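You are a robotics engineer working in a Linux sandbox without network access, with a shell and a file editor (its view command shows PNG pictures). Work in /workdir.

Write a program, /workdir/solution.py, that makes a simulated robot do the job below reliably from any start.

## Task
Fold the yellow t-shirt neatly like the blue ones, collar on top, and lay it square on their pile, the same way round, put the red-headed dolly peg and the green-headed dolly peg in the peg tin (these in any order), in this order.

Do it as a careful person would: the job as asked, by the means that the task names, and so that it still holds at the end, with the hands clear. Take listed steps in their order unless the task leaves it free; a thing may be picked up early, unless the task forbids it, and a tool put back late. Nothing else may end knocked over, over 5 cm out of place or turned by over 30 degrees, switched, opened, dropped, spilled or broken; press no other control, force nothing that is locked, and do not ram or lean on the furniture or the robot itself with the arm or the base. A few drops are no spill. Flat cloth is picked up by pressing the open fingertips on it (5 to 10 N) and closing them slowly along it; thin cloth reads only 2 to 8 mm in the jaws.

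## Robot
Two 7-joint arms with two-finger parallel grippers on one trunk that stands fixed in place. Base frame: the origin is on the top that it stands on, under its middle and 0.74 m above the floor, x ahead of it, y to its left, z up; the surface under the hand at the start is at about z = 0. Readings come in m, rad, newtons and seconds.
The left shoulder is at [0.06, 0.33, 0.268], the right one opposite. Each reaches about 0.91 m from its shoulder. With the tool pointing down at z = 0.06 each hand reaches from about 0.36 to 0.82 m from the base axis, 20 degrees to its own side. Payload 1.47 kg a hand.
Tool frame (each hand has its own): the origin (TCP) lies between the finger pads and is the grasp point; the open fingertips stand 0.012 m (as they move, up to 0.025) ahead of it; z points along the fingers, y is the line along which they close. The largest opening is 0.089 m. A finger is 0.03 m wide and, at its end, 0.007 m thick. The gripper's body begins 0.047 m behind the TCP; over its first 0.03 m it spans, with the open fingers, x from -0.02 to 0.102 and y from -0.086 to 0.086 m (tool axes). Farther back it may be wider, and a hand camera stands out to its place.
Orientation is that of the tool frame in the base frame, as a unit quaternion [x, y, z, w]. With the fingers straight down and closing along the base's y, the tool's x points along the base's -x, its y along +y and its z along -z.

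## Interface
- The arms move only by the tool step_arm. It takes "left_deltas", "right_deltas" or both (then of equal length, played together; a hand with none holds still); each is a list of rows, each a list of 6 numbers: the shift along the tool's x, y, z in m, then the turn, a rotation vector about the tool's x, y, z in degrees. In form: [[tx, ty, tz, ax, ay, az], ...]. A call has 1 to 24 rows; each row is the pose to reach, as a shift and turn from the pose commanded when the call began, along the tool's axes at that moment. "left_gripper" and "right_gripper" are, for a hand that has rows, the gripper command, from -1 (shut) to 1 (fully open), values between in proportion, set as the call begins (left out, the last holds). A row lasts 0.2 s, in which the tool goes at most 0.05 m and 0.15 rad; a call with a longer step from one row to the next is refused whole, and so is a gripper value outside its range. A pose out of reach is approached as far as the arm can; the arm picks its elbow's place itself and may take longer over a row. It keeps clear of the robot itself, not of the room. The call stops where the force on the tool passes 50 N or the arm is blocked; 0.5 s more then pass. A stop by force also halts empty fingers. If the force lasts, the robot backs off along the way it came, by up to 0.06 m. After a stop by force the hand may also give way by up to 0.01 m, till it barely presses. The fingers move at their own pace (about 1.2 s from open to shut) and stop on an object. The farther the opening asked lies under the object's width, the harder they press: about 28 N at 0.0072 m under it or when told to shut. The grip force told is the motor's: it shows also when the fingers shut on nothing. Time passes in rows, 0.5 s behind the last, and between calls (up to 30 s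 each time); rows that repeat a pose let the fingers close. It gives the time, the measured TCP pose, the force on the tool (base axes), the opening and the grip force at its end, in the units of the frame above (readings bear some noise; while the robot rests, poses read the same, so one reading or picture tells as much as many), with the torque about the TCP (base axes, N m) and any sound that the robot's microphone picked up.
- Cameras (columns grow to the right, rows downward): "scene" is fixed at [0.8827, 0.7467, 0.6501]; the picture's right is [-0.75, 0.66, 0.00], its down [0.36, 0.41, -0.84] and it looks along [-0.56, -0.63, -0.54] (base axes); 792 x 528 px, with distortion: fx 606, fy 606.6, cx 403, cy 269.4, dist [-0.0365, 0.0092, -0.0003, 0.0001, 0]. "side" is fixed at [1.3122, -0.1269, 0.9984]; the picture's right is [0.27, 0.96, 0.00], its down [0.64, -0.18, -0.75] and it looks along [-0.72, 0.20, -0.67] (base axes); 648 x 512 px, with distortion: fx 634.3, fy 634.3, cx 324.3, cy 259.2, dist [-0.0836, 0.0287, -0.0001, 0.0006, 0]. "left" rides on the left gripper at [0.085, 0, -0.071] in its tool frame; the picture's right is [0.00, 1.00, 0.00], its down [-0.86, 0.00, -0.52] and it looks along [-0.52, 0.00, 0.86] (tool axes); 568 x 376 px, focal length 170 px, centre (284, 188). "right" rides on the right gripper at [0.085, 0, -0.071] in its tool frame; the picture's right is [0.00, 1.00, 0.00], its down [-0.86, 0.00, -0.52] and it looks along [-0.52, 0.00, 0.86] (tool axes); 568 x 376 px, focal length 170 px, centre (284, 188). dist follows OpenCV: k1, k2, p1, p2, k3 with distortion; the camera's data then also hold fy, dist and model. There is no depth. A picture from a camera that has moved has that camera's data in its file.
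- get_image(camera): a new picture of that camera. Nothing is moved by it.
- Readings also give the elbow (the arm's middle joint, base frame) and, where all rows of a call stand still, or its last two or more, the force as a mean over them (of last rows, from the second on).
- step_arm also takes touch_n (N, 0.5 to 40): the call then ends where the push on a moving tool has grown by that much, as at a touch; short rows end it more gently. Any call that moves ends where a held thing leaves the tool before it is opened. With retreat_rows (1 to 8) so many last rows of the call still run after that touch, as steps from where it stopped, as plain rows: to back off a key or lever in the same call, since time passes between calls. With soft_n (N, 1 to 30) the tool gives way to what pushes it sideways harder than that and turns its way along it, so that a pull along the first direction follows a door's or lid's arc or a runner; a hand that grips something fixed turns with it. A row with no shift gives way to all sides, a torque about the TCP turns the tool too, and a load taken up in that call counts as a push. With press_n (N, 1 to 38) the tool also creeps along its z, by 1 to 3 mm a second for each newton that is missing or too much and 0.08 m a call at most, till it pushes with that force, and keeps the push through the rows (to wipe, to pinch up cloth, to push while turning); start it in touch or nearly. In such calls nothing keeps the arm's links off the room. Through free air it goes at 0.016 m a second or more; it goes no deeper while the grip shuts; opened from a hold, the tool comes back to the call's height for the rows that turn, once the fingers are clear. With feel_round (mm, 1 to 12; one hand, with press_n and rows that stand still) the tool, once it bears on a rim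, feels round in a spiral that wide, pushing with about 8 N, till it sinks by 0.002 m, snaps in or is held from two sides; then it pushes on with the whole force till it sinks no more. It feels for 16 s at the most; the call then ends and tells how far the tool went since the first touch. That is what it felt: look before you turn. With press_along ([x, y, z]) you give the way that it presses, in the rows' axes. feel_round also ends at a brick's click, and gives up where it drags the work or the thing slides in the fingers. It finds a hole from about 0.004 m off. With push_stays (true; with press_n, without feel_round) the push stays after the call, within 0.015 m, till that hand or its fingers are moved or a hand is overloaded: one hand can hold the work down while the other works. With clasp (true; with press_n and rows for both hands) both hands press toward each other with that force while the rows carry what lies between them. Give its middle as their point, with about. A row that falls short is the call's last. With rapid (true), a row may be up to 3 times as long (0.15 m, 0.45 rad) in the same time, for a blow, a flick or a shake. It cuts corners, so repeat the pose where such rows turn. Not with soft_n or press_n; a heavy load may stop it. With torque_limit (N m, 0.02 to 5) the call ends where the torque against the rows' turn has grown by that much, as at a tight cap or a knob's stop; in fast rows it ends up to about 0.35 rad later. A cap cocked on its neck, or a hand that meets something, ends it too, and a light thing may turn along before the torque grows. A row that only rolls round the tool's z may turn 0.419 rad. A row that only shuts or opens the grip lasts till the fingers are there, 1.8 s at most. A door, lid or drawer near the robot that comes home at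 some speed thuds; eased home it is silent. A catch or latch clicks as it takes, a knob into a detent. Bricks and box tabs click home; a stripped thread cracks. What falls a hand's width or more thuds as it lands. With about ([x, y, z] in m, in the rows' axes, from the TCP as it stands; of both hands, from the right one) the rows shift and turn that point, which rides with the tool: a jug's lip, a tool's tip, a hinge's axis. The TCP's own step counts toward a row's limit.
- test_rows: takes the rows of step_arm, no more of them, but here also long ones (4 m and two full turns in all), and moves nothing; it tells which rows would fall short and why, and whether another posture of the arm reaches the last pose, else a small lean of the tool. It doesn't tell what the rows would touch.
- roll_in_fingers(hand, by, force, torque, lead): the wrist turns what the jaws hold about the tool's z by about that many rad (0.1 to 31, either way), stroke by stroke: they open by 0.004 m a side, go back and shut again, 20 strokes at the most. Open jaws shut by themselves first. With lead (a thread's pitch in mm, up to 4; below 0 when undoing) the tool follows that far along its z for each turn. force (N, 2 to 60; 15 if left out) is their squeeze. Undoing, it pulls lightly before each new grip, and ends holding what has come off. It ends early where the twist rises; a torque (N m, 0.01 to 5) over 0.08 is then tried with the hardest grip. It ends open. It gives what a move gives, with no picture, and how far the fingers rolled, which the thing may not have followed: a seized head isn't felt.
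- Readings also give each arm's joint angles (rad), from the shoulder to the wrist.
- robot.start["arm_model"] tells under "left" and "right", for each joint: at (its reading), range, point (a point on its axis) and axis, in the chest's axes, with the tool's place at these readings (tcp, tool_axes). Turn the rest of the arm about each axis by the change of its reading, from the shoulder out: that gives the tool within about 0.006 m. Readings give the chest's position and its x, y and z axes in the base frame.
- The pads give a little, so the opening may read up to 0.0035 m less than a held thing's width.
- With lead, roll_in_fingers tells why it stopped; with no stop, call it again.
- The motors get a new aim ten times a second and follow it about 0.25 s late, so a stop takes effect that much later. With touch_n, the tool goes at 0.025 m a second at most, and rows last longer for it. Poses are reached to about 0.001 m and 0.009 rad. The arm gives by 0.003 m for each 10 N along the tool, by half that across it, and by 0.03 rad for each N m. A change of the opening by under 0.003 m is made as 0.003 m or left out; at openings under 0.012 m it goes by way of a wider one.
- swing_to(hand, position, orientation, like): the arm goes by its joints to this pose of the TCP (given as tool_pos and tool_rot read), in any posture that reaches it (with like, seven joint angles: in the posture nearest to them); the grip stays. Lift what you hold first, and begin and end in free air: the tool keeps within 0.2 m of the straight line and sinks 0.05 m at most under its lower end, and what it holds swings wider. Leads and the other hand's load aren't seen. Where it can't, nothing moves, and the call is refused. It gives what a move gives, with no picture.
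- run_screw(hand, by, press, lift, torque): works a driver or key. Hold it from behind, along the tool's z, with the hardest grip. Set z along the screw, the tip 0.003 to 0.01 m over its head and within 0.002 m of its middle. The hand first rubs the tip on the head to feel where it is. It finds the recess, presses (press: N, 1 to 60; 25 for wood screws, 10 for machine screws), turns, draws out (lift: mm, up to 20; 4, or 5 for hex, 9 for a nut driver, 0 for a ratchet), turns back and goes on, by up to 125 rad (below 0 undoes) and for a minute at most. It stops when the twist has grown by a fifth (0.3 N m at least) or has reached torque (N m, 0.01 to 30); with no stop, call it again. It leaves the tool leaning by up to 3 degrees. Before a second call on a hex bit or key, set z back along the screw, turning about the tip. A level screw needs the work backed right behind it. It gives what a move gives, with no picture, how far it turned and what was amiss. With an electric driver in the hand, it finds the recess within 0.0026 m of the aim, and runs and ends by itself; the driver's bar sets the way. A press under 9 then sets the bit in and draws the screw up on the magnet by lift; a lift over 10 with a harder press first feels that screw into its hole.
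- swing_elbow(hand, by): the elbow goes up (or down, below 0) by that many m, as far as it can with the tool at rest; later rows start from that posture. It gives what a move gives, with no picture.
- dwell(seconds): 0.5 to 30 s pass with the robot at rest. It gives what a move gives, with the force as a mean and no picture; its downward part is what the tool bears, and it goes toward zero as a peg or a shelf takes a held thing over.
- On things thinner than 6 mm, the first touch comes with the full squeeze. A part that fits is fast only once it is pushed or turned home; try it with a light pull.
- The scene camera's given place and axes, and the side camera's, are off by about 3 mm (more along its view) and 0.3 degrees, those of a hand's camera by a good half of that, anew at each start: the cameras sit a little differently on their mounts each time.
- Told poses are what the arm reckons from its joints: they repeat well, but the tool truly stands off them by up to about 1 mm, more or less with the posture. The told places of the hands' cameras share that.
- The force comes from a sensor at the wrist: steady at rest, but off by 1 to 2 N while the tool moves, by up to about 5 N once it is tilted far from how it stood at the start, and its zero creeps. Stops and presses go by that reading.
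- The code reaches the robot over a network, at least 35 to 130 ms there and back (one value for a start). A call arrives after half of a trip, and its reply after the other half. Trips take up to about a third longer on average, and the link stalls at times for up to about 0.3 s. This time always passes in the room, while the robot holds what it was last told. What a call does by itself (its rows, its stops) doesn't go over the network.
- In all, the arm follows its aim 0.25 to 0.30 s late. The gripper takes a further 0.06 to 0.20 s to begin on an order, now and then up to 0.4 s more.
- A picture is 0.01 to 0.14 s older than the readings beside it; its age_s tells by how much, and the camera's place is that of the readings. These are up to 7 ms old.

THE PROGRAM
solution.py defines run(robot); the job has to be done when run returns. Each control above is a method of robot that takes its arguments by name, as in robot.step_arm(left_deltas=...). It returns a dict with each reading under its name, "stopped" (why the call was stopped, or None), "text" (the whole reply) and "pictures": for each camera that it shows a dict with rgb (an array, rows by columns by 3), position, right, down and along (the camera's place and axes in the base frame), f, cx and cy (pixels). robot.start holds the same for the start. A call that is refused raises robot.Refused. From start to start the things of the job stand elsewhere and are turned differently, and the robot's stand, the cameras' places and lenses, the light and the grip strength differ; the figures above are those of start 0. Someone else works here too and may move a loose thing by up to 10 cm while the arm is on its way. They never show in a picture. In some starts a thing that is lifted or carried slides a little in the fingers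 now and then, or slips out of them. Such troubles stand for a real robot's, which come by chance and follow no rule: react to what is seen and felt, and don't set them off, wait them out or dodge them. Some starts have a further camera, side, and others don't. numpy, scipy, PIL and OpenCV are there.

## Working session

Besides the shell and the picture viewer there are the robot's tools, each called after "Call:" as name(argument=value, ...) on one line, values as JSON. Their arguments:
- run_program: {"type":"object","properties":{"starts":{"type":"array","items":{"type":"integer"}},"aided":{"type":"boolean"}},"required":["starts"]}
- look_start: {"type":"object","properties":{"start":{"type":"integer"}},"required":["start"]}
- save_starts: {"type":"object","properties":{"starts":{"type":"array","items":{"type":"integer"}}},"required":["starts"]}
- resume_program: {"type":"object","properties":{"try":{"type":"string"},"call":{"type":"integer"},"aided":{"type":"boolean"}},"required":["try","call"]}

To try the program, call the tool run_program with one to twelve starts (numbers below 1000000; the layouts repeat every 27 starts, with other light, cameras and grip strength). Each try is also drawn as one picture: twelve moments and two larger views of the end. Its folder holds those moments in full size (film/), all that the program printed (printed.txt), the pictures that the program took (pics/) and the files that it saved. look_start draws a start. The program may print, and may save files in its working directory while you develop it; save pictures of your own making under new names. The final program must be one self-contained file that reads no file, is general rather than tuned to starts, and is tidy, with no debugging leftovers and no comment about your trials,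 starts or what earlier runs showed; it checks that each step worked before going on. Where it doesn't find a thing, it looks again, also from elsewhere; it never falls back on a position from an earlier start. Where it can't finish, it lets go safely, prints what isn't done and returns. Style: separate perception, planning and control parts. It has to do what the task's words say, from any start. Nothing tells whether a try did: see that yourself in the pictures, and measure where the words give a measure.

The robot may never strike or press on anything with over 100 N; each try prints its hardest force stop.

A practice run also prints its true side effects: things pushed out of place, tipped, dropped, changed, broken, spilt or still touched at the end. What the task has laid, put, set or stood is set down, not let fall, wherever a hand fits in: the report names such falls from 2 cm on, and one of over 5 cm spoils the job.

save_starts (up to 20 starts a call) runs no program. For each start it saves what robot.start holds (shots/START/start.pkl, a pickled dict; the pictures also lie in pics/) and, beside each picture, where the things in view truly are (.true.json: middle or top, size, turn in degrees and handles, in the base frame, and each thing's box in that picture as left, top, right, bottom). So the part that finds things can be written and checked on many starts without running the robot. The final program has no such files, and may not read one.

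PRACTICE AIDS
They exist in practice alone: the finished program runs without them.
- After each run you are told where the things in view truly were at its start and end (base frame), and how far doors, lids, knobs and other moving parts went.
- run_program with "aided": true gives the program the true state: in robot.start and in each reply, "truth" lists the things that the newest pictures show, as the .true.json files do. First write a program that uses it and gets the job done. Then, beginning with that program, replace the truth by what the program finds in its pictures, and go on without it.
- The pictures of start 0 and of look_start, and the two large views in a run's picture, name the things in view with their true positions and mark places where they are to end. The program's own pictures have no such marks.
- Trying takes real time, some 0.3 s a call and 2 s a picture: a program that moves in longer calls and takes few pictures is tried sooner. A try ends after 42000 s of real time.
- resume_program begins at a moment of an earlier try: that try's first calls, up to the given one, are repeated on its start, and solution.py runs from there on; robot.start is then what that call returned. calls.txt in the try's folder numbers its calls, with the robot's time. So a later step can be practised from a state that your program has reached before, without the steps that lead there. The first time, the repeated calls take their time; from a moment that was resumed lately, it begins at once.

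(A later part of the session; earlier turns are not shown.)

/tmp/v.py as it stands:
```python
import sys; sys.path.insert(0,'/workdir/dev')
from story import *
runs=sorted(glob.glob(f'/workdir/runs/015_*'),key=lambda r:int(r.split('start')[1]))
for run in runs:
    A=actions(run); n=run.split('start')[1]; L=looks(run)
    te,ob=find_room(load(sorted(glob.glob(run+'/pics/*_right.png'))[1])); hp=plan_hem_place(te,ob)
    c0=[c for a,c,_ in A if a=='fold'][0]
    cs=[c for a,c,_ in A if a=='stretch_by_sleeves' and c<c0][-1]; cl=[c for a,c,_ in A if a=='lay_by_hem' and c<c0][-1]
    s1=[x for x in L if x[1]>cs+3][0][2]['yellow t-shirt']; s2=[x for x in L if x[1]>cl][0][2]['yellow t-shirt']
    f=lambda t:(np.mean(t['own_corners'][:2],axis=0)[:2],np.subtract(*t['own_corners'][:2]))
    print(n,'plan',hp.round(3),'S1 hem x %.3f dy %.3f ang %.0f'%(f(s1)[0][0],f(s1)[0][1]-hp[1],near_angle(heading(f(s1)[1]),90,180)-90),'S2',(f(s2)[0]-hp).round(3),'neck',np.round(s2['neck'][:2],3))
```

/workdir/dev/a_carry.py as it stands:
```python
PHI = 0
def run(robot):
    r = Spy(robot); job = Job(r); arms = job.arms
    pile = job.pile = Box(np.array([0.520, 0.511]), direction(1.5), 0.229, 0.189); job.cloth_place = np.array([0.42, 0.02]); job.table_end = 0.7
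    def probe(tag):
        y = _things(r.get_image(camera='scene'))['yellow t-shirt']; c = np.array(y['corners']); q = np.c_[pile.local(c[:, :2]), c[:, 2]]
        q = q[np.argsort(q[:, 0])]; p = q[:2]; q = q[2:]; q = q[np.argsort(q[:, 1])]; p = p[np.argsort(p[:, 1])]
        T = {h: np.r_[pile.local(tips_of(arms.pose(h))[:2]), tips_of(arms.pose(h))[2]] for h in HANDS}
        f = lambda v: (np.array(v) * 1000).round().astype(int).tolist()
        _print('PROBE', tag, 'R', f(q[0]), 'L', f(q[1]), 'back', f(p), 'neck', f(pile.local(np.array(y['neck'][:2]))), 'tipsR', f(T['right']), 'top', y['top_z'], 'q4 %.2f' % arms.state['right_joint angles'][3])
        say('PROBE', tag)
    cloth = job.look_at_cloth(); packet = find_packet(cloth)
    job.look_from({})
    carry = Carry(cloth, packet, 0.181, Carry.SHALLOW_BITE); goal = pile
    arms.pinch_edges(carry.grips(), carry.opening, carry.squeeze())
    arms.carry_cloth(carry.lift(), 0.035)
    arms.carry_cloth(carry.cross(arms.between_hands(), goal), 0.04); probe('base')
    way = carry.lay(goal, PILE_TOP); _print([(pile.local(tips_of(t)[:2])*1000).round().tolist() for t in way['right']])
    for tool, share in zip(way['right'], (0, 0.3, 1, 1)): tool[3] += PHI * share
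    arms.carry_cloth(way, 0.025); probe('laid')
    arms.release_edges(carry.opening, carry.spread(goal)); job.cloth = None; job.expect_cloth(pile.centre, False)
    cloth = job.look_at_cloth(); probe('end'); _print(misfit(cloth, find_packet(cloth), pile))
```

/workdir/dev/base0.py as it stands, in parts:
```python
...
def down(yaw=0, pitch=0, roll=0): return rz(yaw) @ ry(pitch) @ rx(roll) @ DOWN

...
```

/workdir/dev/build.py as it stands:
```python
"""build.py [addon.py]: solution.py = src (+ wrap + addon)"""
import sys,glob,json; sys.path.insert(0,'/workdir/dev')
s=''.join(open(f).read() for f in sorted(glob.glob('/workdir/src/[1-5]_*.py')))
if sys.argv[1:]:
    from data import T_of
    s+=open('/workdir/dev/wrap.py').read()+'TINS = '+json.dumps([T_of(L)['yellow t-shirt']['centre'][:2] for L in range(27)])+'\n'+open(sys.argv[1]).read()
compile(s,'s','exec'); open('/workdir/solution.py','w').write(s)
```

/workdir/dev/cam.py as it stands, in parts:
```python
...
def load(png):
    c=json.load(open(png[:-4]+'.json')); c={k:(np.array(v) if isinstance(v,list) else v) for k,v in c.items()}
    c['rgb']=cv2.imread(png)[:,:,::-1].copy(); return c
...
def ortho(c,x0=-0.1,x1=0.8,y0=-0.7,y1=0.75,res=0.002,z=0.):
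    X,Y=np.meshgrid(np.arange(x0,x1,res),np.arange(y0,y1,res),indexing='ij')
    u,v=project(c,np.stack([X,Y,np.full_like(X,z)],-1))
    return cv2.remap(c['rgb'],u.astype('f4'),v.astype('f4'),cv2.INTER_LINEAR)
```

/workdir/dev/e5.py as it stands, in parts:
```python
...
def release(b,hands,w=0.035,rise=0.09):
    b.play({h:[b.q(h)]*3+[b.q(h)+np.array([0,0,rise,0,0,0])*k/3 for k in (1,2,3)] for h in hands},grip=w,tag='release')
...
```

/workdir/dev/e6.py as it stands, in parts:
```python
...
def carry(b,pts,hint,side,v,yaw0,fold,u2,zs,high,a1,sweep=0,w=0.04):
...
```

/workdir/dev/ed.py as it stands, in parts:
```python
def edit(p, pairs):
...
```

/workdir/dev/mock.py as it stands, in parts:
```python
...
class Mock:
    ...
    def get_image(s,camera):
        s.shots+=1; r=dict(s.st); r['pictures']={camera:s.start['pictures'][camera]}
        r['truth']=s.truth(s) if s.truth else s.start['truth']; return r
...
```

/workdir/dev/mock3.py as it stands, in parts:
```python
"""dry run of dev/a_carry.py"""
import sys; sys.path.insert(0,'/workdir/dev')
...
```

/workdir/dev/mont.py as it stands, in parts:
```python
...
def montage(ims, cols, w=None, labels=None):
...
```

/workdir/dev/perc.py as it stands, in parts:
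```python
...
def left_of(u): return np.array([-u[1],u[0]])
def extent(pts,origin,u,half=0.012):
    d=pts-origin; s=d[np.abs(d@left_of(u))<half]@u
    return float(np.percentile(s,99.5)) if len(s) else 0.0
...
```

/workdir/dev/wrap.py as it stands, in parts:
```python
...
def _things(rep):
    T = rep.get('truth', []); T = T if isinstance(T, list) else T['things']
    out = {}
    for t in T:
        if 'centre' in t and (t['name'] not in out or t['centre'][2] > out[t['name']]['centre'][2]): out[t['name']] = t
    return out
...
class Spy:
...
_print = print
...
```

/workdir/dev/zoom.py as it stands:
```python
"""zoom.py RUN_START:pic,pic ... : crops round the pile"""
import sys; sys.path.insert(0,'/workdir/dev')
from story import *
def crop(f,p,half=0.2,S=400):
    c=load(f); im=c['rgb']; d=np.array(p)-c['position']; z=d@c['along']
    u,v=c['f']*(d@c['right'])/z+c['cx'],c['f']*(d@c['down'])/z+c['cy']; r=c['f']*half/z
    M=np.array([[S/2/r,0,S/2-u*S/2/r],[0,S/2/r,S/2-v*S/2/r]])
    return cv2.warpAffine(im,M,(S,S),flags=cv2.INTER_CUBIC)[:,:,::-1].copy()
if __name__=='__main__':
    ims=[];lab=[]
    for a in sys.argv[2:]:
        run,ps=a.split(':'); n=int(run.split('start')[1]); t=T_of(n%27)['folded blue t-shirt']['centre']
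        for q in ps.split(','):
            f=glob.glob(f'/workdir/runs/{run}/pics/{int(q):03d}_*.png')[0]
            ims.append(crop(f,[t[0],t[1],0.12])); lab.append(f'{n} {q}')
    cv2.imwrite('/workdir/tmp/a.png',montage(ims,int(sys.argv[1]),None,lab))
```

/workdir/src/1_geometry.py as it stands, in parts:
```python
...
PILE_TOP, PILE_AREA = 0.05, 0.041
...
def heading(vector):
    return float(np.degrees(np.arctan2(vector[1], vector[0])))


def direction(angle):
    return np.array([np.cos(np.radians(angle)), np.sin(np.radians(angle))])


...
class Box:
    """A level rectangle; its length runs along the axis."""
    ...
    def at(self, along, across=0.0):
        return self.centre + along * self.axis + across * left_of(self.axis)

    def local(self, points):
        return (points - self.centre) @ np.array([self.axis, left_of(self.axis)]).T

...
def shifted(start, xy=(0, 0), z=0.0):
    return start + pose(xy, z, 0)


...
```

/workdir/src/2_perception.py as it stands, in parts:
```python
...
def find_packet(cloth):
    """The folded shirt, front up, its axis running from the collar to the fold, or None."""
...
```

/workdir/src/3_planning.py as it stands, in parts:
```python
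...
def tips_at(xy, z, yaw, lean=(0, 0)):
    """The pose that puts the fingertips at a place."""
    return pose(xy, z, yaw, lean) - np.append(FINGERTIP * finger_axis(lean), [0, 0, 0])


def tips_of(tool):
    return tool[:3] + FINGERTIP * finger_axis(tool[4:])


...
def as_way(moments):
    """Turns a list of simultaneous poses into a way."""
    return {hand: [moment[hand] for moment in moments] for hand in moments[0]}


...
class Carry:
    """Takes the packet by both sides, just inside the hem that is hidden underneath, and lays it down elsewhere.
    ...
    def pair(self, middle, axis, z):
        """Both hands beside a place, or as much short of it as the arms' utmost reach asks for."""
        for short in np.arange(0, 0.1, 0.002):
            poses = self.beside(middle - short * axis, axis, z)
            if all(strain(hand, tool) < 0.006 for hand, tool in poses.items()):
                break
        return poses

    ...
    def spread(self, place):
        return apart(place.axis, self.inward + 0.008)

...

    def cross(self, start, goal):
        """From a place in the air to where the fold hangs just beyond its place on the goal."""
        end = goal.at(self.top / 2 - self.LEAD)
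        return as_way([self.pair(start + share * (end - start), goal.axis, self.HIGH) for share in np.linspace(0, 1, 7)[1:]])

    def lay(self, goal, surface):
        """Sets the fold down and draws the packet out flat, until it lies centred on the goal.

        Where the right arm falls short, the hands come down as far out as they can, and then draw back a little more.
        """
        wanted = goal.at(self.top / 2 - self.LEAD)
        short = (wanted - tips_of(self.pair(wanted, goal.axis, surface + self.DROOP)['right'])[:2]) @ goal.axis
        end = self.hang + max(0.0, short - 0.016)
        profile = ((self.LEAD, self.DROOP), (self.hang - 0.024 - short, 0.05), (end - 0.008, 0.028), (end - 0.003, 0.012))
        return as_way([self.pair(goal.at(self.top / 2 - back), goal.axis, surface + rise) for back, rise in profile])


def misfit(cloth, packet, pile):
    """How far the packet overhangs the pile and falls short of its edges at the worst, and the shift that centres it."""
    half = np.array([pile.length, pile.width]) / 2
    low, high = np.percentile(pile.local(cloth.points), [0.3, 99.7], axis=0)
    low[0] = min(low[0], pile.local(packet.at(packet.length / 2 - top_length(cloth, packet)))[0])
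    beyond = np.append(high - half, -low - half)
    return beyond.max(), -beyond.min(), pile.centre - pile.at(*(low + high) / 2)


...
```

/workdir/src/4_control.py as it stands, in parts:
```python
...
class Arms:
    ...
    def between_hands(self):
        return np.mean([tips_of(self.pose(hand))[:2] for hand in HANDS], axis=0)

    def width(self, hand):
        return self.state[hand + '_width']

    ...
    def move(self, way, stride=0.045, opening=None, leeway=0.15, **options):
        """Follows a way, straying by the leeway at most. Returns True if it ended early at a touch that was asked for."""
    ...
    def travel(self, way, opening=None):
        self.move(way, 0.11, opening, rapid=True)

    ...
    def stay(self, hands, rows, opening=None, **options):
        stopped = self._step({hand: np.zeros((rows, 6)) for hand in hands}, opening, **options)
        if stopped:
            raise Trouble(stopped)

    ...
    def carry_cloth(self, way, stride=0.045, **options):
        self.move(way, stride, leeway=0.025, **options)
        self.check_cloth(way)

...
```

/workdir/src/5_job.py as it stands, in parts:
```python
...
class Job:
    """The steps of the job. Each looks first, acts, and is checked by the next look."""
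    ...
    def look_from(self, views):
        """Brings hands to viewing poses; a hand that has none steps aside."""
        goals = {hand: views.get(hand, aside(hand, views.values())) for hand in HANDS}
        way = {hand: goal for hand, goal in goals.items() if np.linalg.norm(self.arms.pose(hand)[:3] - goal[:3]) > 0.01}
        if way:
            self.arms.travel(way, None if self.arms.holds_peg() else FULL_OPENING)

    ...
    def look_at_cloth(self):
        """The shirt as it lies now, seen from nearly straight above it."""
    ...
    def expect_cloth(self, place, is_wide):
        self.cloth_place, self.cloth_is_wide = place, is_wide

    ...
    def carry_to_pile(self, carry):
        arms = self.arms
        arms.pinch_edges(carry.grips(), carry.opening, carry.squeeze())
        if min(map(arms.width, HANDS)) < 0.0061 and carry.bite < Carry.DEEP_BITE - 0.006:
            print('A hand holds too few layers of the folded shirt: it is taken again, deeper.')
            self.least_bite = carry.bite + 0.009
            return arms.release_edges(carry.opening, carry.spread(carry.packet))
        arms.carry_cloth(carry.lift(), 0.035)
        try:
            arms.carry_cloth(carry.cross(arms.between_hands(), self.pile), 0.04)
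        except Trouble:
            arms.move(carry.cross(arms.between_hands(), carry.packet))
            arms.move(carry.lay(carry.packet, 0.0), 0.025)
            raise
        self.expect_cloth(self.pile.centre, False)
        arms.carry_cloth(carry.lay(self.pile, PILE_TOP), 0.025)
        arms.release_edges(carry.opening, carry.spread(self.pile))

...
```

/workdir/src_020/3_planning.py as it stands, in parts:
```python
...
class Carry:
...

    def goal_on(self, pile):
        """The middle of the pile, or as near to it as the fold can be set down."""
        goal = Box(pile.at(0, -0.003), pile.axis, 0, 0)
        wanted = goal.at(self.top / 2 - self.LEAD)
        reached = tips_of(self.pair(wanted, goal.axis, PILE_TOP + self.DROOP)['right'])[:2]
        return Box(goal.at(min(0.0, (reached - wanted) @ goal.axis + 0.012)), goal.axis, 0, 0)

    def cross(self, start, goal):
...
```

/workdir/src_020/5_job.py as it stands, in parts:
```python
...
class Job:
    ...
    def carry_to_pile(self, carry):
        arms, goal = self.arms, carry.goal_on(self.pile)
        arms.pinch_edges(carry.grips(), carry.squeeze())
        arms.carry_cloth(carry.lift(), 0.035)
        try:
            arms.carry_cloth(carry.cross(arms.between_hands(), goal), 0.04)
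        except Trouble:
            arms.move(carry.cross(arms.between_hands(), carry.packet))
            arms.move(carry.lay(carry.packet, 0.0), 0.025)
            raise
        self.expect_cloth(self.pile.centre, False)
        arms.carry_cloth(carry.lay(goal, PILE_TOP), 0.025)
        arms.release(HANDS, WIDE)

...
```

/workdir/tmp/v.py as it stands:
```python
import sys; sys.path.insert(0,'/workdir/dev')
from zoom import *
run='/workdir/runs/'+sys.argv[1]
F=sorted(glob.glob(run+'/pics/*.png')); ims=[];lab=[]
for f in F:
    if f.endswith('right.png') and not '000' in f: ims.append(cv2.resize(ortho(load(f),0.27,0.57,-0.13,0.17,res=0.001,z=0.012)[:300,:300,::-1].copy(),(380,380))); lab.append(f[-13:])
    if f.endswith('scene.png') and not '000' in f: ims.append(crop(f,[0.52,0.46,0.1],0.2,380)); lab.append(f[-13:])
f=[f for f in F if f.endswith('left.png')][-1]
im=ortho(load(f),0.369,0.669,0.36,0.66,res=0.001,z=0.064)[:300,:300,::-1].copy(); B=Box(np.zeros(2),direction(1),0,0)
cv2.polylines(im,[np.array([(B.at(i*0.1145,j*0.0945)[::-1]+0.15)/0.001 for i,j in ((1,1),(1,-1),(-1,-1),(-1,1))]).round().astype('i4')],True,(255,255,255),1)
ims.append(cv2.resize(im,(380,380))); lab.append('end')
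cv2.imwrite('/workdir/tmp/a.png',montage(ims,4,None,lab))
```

View /workdir/tmp/a.png

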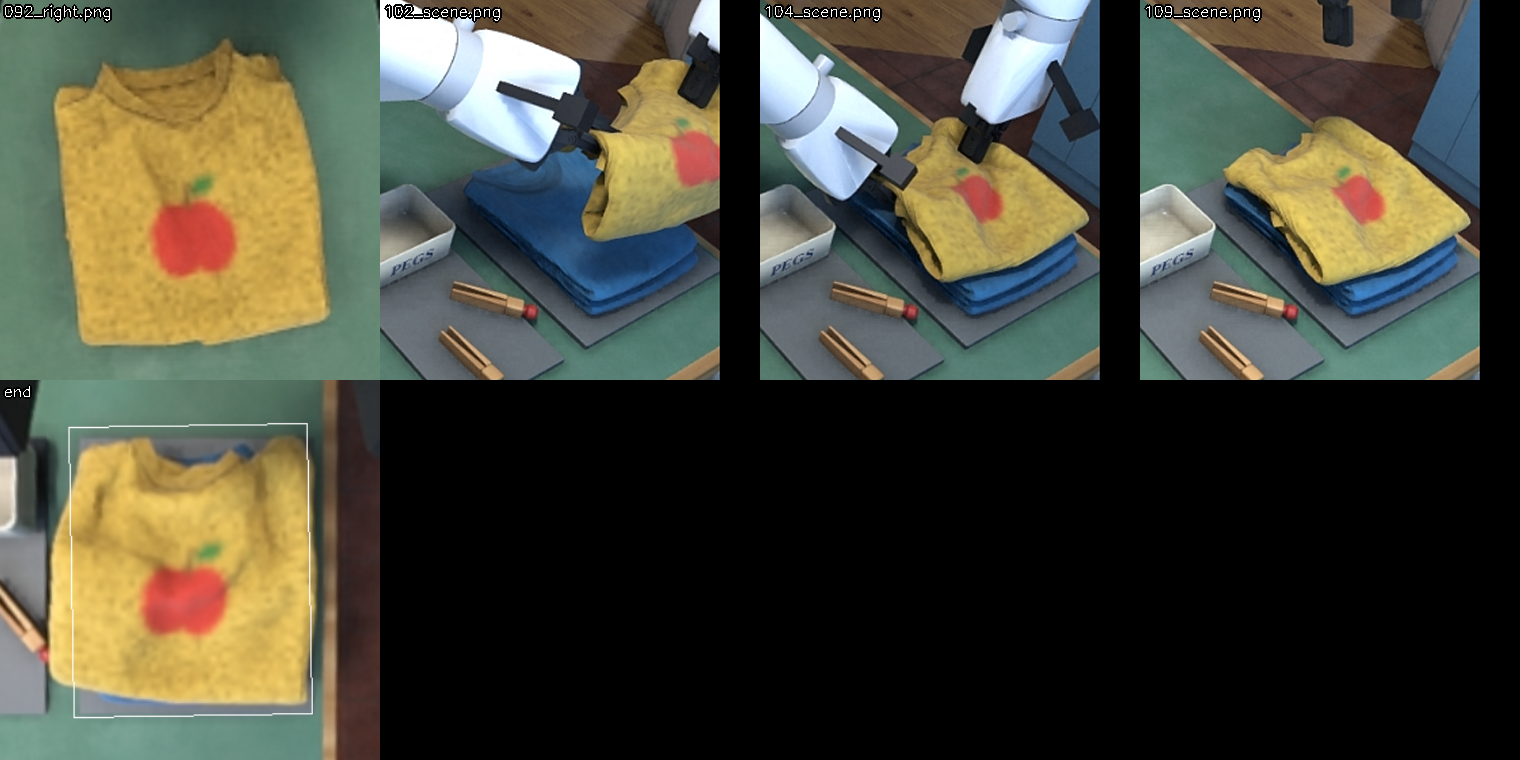

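```bash
cd /workdir
cat > tmp/e.py <<'EOF'
import sys; sys.path.insert(0,'/workdir/dev')
from ed import edit
edit('src/3_planning.py', [
("    def cross(self", """    def goal_on(self, pile):
        \"\"\"The middle of the pile, or as near to it as the right arm can set the fold down.\"\"\"
        wanted = pile.at(self.top / 2 - self.LEAD)
        reached = tips_of(self.pair(wanted, pile.axis, PILE_TOP + self.DROOP)['right'])[:2]
        return Box(pile.at(min(0.0, (reached - wanted) @ pile.axis + 0.019)), pile.axis, 0, 0)

    def cross(self"""),
(("    def lay(self, goal, surface):", "\n\ndef misfit"), """    def lay(self, goal, surface):
        \"\"\"Sets the fold down and draws the packet out flat, until it lies centred on the goal.\"\"\"
        profile = ((self.LEAD, self.DROOP), (self.hang - 0.024, 0.05), (self.hang - 0.008, 0.028), (self.hang - 0.003, 0.012))
        return as_way([self.pair(goal.at(self.top / 2 - back), goal.axis, surface + rise) for back, rise in profile])
""")])
edit('src/5_job.py', [
("        arms = self.arms\n        arms.pinch_edges", "        arms, goal = self.arms, carry.goal_on(self.pile)\n        arms.pinch_edges"),
("carry.cross(arms.between_hands(), self.pile), 0.04)", "carry.cross(arms.between_hands(), goal), 0.04)"),
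("carry.lay(self.pile, PILE_TOP)", "carry.lay(goal, PILE_TOP)"),
("carry.spread(self.pile))", "carry.spread(goal))")])
edit('dev/a_carry.py', [("PHI = 0", "PITCH, LYAW, PHI = 30, 0, 0"), ("goal = pile\n", "goal = carry.goal_on(pile); _print('goal', pile.local(goal.centre))\n"),
 (("    arms.carry_cloth(carry.cross", "    arms.carry_cloth(way, 0.025)"), """    def twisted(way, shares):
        way['left'] = [tips_at(tips_of(t)[:2], tips_of(t)[2], t[3] + s * LYAW, t[4:] + s * PITCH * goal.axis) for t, s in zip(way['left'], shares)]
        for t, s in zip(way['right'], shares): t[3] += s * PHI
        return way
    arms.carry_cloth(twisted(carry.cross(arms.between_hands(), goal), (0, 0, 0, 0.3, 0.7, 1)), 0.04); probe('base')
    way = twisted(carry.lay(goal, PILE_TOP), (1, 0.6, 0, 0))
""")])
EOF
python3 tmp/e.py; python3 dev/build.py dev/a_carry.py
```

```text
(no output)
```

Call:
resume_program(try="022_start108", call=70, aided=true)

```text
start 108: the program ran to its end; ended at 159 s after 17 calls; force stops 0; side effects: none; picture: runs/027_start108/film.png
truly, at the start (base frame, m): yellow t-shirt middle [0.316, -0.126, 0.032], its own corners (two of the hem, then the upper outer ends) [[0.299, -0.049, 0.001], [0.318, -0.119, 0.001], [0.225, -0.19, 0.001], [0.384, -0.06, 0.001]], the middle of its top edge [0.306, -0.213, 0.005], 21% lying open; red-headed dolly peg middle [0.562, 0.356, 0.016], turned 39.0 degrees; peg tin top [0.442, 0.305, 0.012], turned 90.0 degrees; green-headed dolly peg middle [0.612, 0.286, 0.016], turned 4.0 degrees; peg tin middle [0.442, 0.305, 0.031], turned 90.0 degrees; folded blue t-shirt middle [0.519, 0.51, 0.039], turned 91.0 degrees; folded blue t-shirt middle [0.52, 0.518, 0.018], turned 89.0 degrees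; peg board middle [0.52, 0.305, 0.004], turned 90.0 degrees; linen board middle [0.52, 0.515, 0.004], turned 90.0 degrees
truly, at the end (base frame, m): yellow t-shirt middle [0.52, 0.51, 0.068], its own corners (two of the hem, then the upper outer ends) [[0.452, 0.481, 0.062], [0.465, 0.567, 0.059], [0.502, 0.537, 0.054], [0.519, 0.427, 0.078]], the middle of its top edge [0.427, 0.515, 0.051], 26% lying open; red-headed dolly peg middle [0.562, 0.356, 0.016], turned 39.0 degrees; peg tin top [0.442, 0.305, 0.012], turned 90.0 degrees; green-headed dolly peg middle [0.612, 0.286, 0.016], turned 4.0 degrees; folded blue t-shirt middle [0.519, 0.51, 0.039], turned 91.0 degrees; folded blue t-shirt middle [0.52, 0.518, 0.018], turned 89.0 degrees; linen board middle [0.52, 0.515, 0.004], turned 90.0 degrees; peg tin middle [0.442, 0.305, 0.031], turned 90.0 degrees; ironing basket middle [0.478, -0.379, 0.04], turned -171.0 degrees; peg board middle [0.52, 0.305, 0.004], turned 90.0 degrees
goal [-9.00000000e-03 -4.22916417e-17]
PROBE base R [113, -97, 157] L [114, 97, 135] back [[-12, -84, 162], [-21, 86, 171]] neck [1, 1] tipsR [41, -65, 200] top 0.238 q4 0.37
PROBE laid R [76, -98, 61] L [81, 96, 53] back [[-100, -83, 54], [-103, 88, 70]] neck [-87, 3] tipsR [-37, -62, 64] top 0.104 q4 0.68
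PROBE end R [69, -106, 60] L [90, 87, 72] back [[-104, -82, 53], [-106, 95, 55]] neck [-93, 6] tipsR [-190, -705, 246] top 0.104 q4 2.42
(np.float64(0.018029900210707647), np.float64(0.022411583325102097), array([0.02016285, 0.00247561]))
```

```bash
cd /workdir && python3 tmp/v.py 027_start108
```

```text
(no output)
```

View /workdir/tmp/a.png

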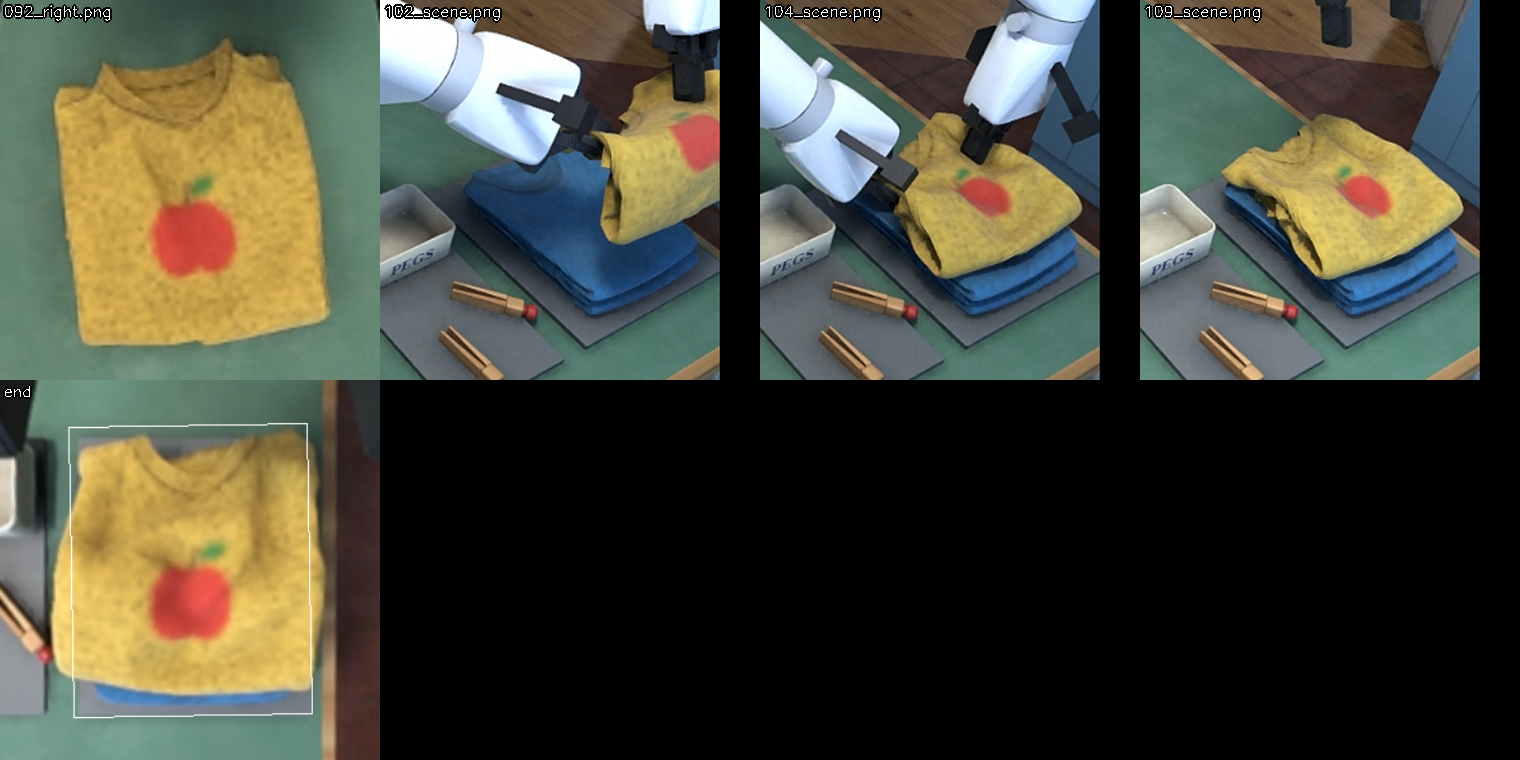

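```bash
cd /workdir
sed -i 's/^PITCH, LYAW, PHI = .*/PITCH, LYAW, PHI = 0, 0, 0/' dev/a_carry.py; python3 dev/build.py dev/a_carry.py
```

```text
(no output)
```

Call:
resume_program(try="022_start108", call=70, aided=true)

```text
start 108: the program ran to its end; ended at 161 s after 17 calls; force stops 0; side effects: none; picture: runs/028_start108/film.png
truly, at the start (base frame, m): yellow t-shirt middle [0.316, -0.126, 0.032], its own corners (two of the hem, then the upper outer ends) [[0.299, -0.049, 0.001], [0.318, -0.119, 0.001], [0.225, -0.19, 0.001], [0.384, -0.06, 0.001]], the middle of its top edge [0.306, -0.213, 0.005], 21% lying open; red-headed dolly peg middle [0.562, 0.356, 0.016], turned 39.0 degrees; peg tin top [0.442, 0.305, 0.012], turned 90.0 degrees; green-headed dolly peg middle [0.612, 0.286, 0.016], turned 4.0 degrees; peg tin middle [0.442, 0.305, 0.031], turned 90.0 degrees; folded blue t-shirt middle [0.519, 0.51, 0.039], turned 91.0 degrees; folded blue t-shirt middle [0.52, 0.518, 0.018], turned 89.0 degrees; peg board middle [0.52, 0.305, 0.004], turned 90.0 degrees; linen board middle [0.52, 0.515, 0.004], turned 90.0 degrees
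truly, at the end (base frame, m): yellow t-shirt middle [0.522, 0.507, 0.067], its own corners (two of the hem, then the upper outer ends) [[0.45, 0.468, 0.062], [0.465, 0.563, 0.059], [0.502, 0.535, 0.054], [0.522, 0.423, 0.078]], the middle of its top edge [0.417, 0.509, 0.051], 28% lying open; red-headed dolly peg middle [0.562, 0.356, 0.016], turned 39.0 degrees; peg tin top [0.442, 0.305, 0.012], turned 90.0 degrees; green-headed dolly peg middle [0.612, 0.286, 0.016], turned 4.0 degrees; folded blue t-shirt middle [0.519, 0.51, 0.039], turned 91.0 degrees; folded blue t-shirt middle [0.52, 0.518, 0.018], turned 89.0 degrees; linen board middle [0.52, 0.515, 0.004], turned 90.0 degrees; peg tin middle [0.442, 0.305, 0.031], turned 90.0 degrees; ironing basket middle [0.478, -0.379, 0.04], turned -171.0 degrees; peg board middle [0.52, 0.305, 0.004], turned 90.0 degrees
goal [-9.00000000e-03 -4.22916417e-17]
PROBE base R [98, -105, 148] L [125, 79, 135] back [[-13, -83, 159], [-24, 90, 201]] neck [-10, 9] tipsR [39, -65, 198] top 0.232 q4 0.44
PROBE laid R [76, -103, 63] L [101, 89, 59] back [[-99, -87, 51], [-105, 87, 66]] neck [-101, 1] tipsR [-37, -64, 63] top 0.104 q4 0.68
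PROBE end R [79, -103, 60] L [102, 89, 56] back [[-105, -88, 50], [-110, 85, 57]] neck [-103, 1] tipsR [-187, -706, 247] top 0.103 q4 2.39
(np.float64(0.01914047977249704), np.float64(0.01365048137367389), array([0.0162108 , 0.00726738]))
```

```bash
cd /workdir && python3 tmp/v.py 028_start108
```

```text
(no output)
```

View /workdir/tmp/a.png

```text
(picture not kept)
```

```bash
cd /workdir
tail -3 runs/028_start108/calls.txt; cat > dev/a_corner.py <<'EOF'
def run(robot):
    r = Spy(robot); job = Job(r); arms = job.arms
    pile = job.pile = Box(np.array([0.520, 0.511]), direction(1.5), 0.229, 0.189); job.table_end = 0.7; job.expect_cloth(pile.centre, False)
    def probe(tag):
        job.cloth = None; cloth = job.look_at_cloth()
        T = _things(r.get_image(camera='scene')); y = T['yellow t-shirt']; c = np.array(y['corners']); q = np.c_[pile.local(c[:, :2]), c[:, 2]]
        q = q[np.argsort(q[:, 0])]; p = q[:2]; q = q[2:]; q = q[np.argsort(q[:, 1])]; p = p[np.argsort(p[:, 1])]
        f = lambda v: (np.array(v) * 1000).round().astype(int).tolist()
        _print('PROBE', tag, 'R', f(q[0]), 'L', f(q[1]), 'back', f(p), 'neck', f(pile.local(np.array(y['neck'][:2]))), 'top', y['top_z'], 'pile', T['folded blue t-shirt']['centre'],
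               'fold', f([extent(cloth.points, pile.at(0, a), pile.axis) for a in (-0.075, -0.04, 0, 0.04, 0.075)]))
        return cloth
    cloth = probe('start')
    # stroke
    a, b = pile.at(0.035, -0.06), pile.at(0.07, -0.058)
    arms.travel({'left': tips_at(a, 0.15, 180)}, 0.025)
    arms.move({'left': [tips_at(a, PILE_TOP + 0.05, 180), tips_at(a, PILE_TOP + 0.018, 180)]}, 0.02); _print('F', arms.state['left_contact_force'])
    arms.move({'left': [tips_at(b, PILE_TOP + 0.018, 180), tips_at(b, PILE_TOP + 0.1, 180)]}, [0.008, 0.02])
    cloth = probe('stroke')
EOF
python3 dev/build.py dev/a_corner.py; cat > tmp/v2.py <<'EOF'
import sys; sys.path.insert(0,'/workdir/dev')
from zoom import *
ims=[];lab=[]
for run in sys.argv[1:]:
  for f in sorted(glob.glob(f'/workdir/runs/{run}/pics/*.png')):
    if '/000' in f: continue
    if f.endswith('scene.png'): ims.append(crop(f,[0.52,0.46,0.1],0.17,380)); lab.append(f[-13:])
    if f.endswith('left.png'):
        im=ortho(load(f),0.369,0.669,0.36,0.66,res=0.001,z=0.064)[:300,:300,::-1].copy(); B=Box(np.zeros(2),direction(1),0,0)
        cv2.polylines(im,[np.array([(B.at(i*0.1145,j*0.0945)[::-1]+0.15)/0.001 for i,j in ((1,1),(1,-1),(-1,-1),(-1,1))]).round().astype('i4')],True,(255,255,255),1)
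        ims.append(cv2.resize(im,(380,380))); lab.append(f[-13:])
cv2.imwrite('/workdir/tmp/a.png',montage(ims,4,None,lab))
EOF
```

```text
85 160.4 s step_arm
86 160.5 s get_image
87 160.7 s get_image
```

```bash
cd /workdir && cat > dev/a_corner.py <<'EOF'
MODE = 'tug'
def run(robot):
    r = Spy(robot); job = Job(r); arms = job.arms
    pile = job.pile = Box(np.array([0.520, 0.511]), direction(1.5), 0.229, 0.189); job.table_end = 0.7; job.cloth_place = np.array([0.42, 0.02])
    def probe(tag):
        job.cloth = None; cloth = job.look_at_cloth()
        T = _things(r.get_image(camera='scene')); y = T['yellow t-shirt']; c = np.array(y['corners']); q = np.c_[pile.local(c[:, :2]), c[:, 2]]
        q = q[np.argsort(q[:, 0])]; p = q[:2]; q = q[2:]; q = q[np.argsort(q[:, 1])]; p = p[np.argsort(p[:, 1])]
        f = lambda v: (np.array(v) * 1000).round().astype(int).tolist()
        _print('PROBE', tag, 'R', f(q[0]), 'L', f(q[1]), 'back', f(p), 'neck', f(pile.local(np.array(y['neck'][:2]))), 'top', y['top_z'], 'pile', T.get('folded blue t-shirt', {}).get('centre'),
               'fold', f([extent(cloth.points, pile.at(0, a), pile.axis) for a in (-0.075, -0.04, 0, 0.04, 0.075)]))
        return cloth
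    cloth = job.look_at_cloth(); packet = find_packet(cloth); job.look_from({})
    job.carry_to_pile(Carry(cloth, packet, 0.181, Carry.SHALLOW_BITE))
    cloth = probe('laid')
    if MODE == 'stroke':
        a, b = pile.at(0.035, -0.06), pile.at(0.07, -0.058)
        arms.travel({'left': tips_at(a, 0.15, 180)}, 0.025)
        arms.move({'left': [tips_at(a, PILE_TOP + 0.05, 180), tips_at(a, PILE_TOP + 0.018, 180)]}, 0.02); _print('F', arms.state['left_contact_force'])
        arms.move({'left': [tips_at(b, PILE_TOP + 0.018, 180), tips_at(b, PILE_TOP + 0.1, 180)]}, [0.008, 0.02])
    else:
        # jaws across the right side's edge, close to the fold; the corner is drawn forward and inward
        along = extent(cloth.points, pile.at(0, -0.07), pile.axis) - 0.022
        edge = extent(cloth.points, pile.at(along), -left_of(pile.axis))
        grip = tips_at(pile.at(along, -edge + 0.014), PILE_TOP + 0.006, heading(pile.axis) + 180)
        arms.travel({'left': shifted(grip, z=0.1)}, 0.04)
        arms.move({'left': [shifted(grip, z=0.04), grip]}, 0.02); _print('F', arms.state['left_contact_force'])
        arms.stay(['left'], 4, opening=0); _print('w', arms.width('left')); r.get_image(camera='scene')
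        pull = 0.026 * pile.axis + 0.008 * left_of(pile.axis)
        arms.move({'left': [shifted(grip, z=0.012), shifted(grip, pull, 0.012), shifted(grip, pull, 0.004)]}, 0.01); r.get_image(camera='scene')
        arms.release(['left'], 0.04)
    probe(MODE)
EOF
python3 dev/build.py dev/a_corner.py
```

```text
(no output)
```

Call:
resume_program(try="022_start108", call=70, aided=true)

```text
start 108: the program ran to its end; ended at 173 s after 25 calls; force stops 0; side effects: none; picture: runs/029_start108/film.png
truly, at the start (base frame, m): yellow t-shirt middle [0.316, -0.126, 0.032], its own corners (two of the hem, then the upper outer ends) [[0.299, -0.049, 0.001], [0.318, -0.119, 0.001], [0.225, -0.19, 0.001], [0.384, -0.06, 0.001]], the middle of its top edge [0.306, -0.213, 0.005], 21% lying open; red-headed dolly peg middle [0.562, 0.356, 0.016], turned 39.0 degrees; peg tin top [0.442, 0.305, 0.012], turned 90.0 degrees; green-headed dolly peg middle [0.612, 0.286, 0.016], turned 4.0 degrees; peg tin middle [0.442, 0.305, 0.031], turned 90.0 degrees; folded blue t-shirt middle [0.519, 0.51, 0.039], turned 91.0 degrees; folded blue t-shirt middle [0.52, 0.518, 0.018], turned 89.0 degrees; peg board middle [0.52, 0.305, 0.004], turned 90.0 degrees; linen board middle [0.52, 0.515, 0.004], turned 90.0 degrees
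truly, at the end (base frame, m): yellow t-shirt middle [0.535, 0.501, 0.064], its own corners (two of the hem, then the upper outer ends) [[0.465, 0.472, 0.057], [0.469, 0.562, 0.059], [0.506, 0.532, 0.054], [0.542, 0.419, 0.062]], the middle of its top edge [0.42, 0.492, 0.051], 29% lying open; red-headed dolly peg middle [0.562, 0.356, 0.016], turned 39.0 degrees; peg tin top [0.442, 0.305, 0.012], turned 90.0 degrees; green-headed dolly peg middle [0.612, 0.286, 0.016], turned 4.0 degrees; folded blue t-shirt middle [0.519, 0.51, 0.039], turned 91.0 degrees; folded blue t-shirt middle [0.52, 0.518, 0.018], turned 89.0 degrees; linen board middle [0.52, 0.515, 0.004], turned 90.0 degrees; peg tin middle [0.442, 0.305, 0.031], turned 90.0 degrees; ironing basket middle [0.478, -0.379, 0.04], turned -171.0 degrees; peg board middle [0.52, 0.305, 0.004], turned 90.0 degrees
PROBE laid R [81, -106, 60] L [103, 87, 57] back [[-105, -84, 50], [-109, 86, 57]] neck [-106, 1] top 0.101 pile [0.519, 0.51, 0.039] fold [88, 97, 102, 103, 102]
F [-1.2, 0.2, 5.5]
w 0.0039
PROBE tug R [112, -96, 60] L [108, 83, 57] back [[-84, -106, 47], [-103, 75, 61]] neck [-100, -16] top 0.088 pile [0.519, 0.51, 0.039] fold [114, 111, 115, 111, 108]
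```

```bash
cd /workdir && sed -i "s/^MODE = .*/MODE = 'stroke'/" dev/a_corner.py && python3 dev/build.py dev/a_corner.py
```

```text
(no output)
```

Call:
resume_program(try="022_start108", call=70, aided=true)

```text
start 108: the program ran to its end; ended at 168 s after 20 calls; force stops 0; side effects: none; picture: runs/030_start108/film.png
truly, at the start (base frame, m): yellow t-shirt middle [0.316, -0.126, 0.032], its own corners (two of the hem, then the upper outer ends) [[0.299, -0.049, 0.001], [0.318, -0.119, 0.001], [0.225, -0.19, 0.001], [0.384, -0.06, 0.001]], the middle of its top edge [0.306, -0.213, 0.005], 21% lying open; red-headed dolly peg middle [0.562, 0.356, 0.016], turned 39.0 degrees; peg tin top [0.442, 0.305, 0.012], turned 90.0 degrees; green-headed dolly peg middle [0.612, 0.286, 0.016], turned 4.0 degrees; peg tin middle [0.442, 0.305, 0.031], turned 90.0 degrees; folded blue t-shirt middle [0.519, 0.51, 0.039], turned 91.0 degrees; folded blue t-shirt middle [0.52, 0.518, 0.018], turned 89.0 degrees; peg board middle [0.52, 0.305, 0.004], turned 90.0 degrees; linen board middle [0.52, 0.515, 0.004], turned 90.0 degrees
truly, at the end (base frame, m): yellow t-shirt middle [0.529, 0.507, 0.065], its own corners (two of the hem, then the upper outer ends) [[0.459, 0.475, 0.062], [0.467, 0.568, 0.059], [0.503, 0.537, 0.054], [0.532, 0.422, 0.07]], the middle of its top edge [0.415, 0.505, 0.051], 28% lying open; red-headed dolly peg middle [0.562, 0.356, 0.016], turned 39.0 degrees; peg tin top [0.442, 0.305, 0.012], turned 90.0 degrees; green-headed dolly peg middle [0.612, 0.286, 0.016], turned 4.0 degrees; folded blue t-shirt middle [0.519, 0.51, 0.039], turned 91.0 degrees; folded blue t-shirt middle [0.52, 0.518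, 0.018], turned 89.0 degrees; linen board middle [0.52, 0.515, 0.004], turned 90.0 degrees; peg tin middle [0.442, 0.305, 0.031], turned 90.0 degrees; ironing basket middle [0.478, -0.379, 0.04], turned -171.0 degrees; peg board middle [0.52, 0.305, 0.004], turned 90.0 degrees
PROBE laid R [76, -104, 62] L [102, 86, 55] back [[-105, -86, 52], [-107, 92, 56]] neck [-109, 4] top 0.104 pile [0.519, 0.51, 0.039] fold [84, 93, 98, 101, 102]
F [0.0, -0.6, 1.8]
PROBE stroke R [91, -106, 62] L [102, 87, 55] back [[-90, -94, 54], [-106, 86, 60]] neck [-105, -3] top 0.088 pile [0.519, 0.51, 0.039] fold [100, 103, 104, 103, 104]
```

```bash
cd /workdir && python3 tmp/v2.py 029_start108 030_start108
```

```text
(no output)
```

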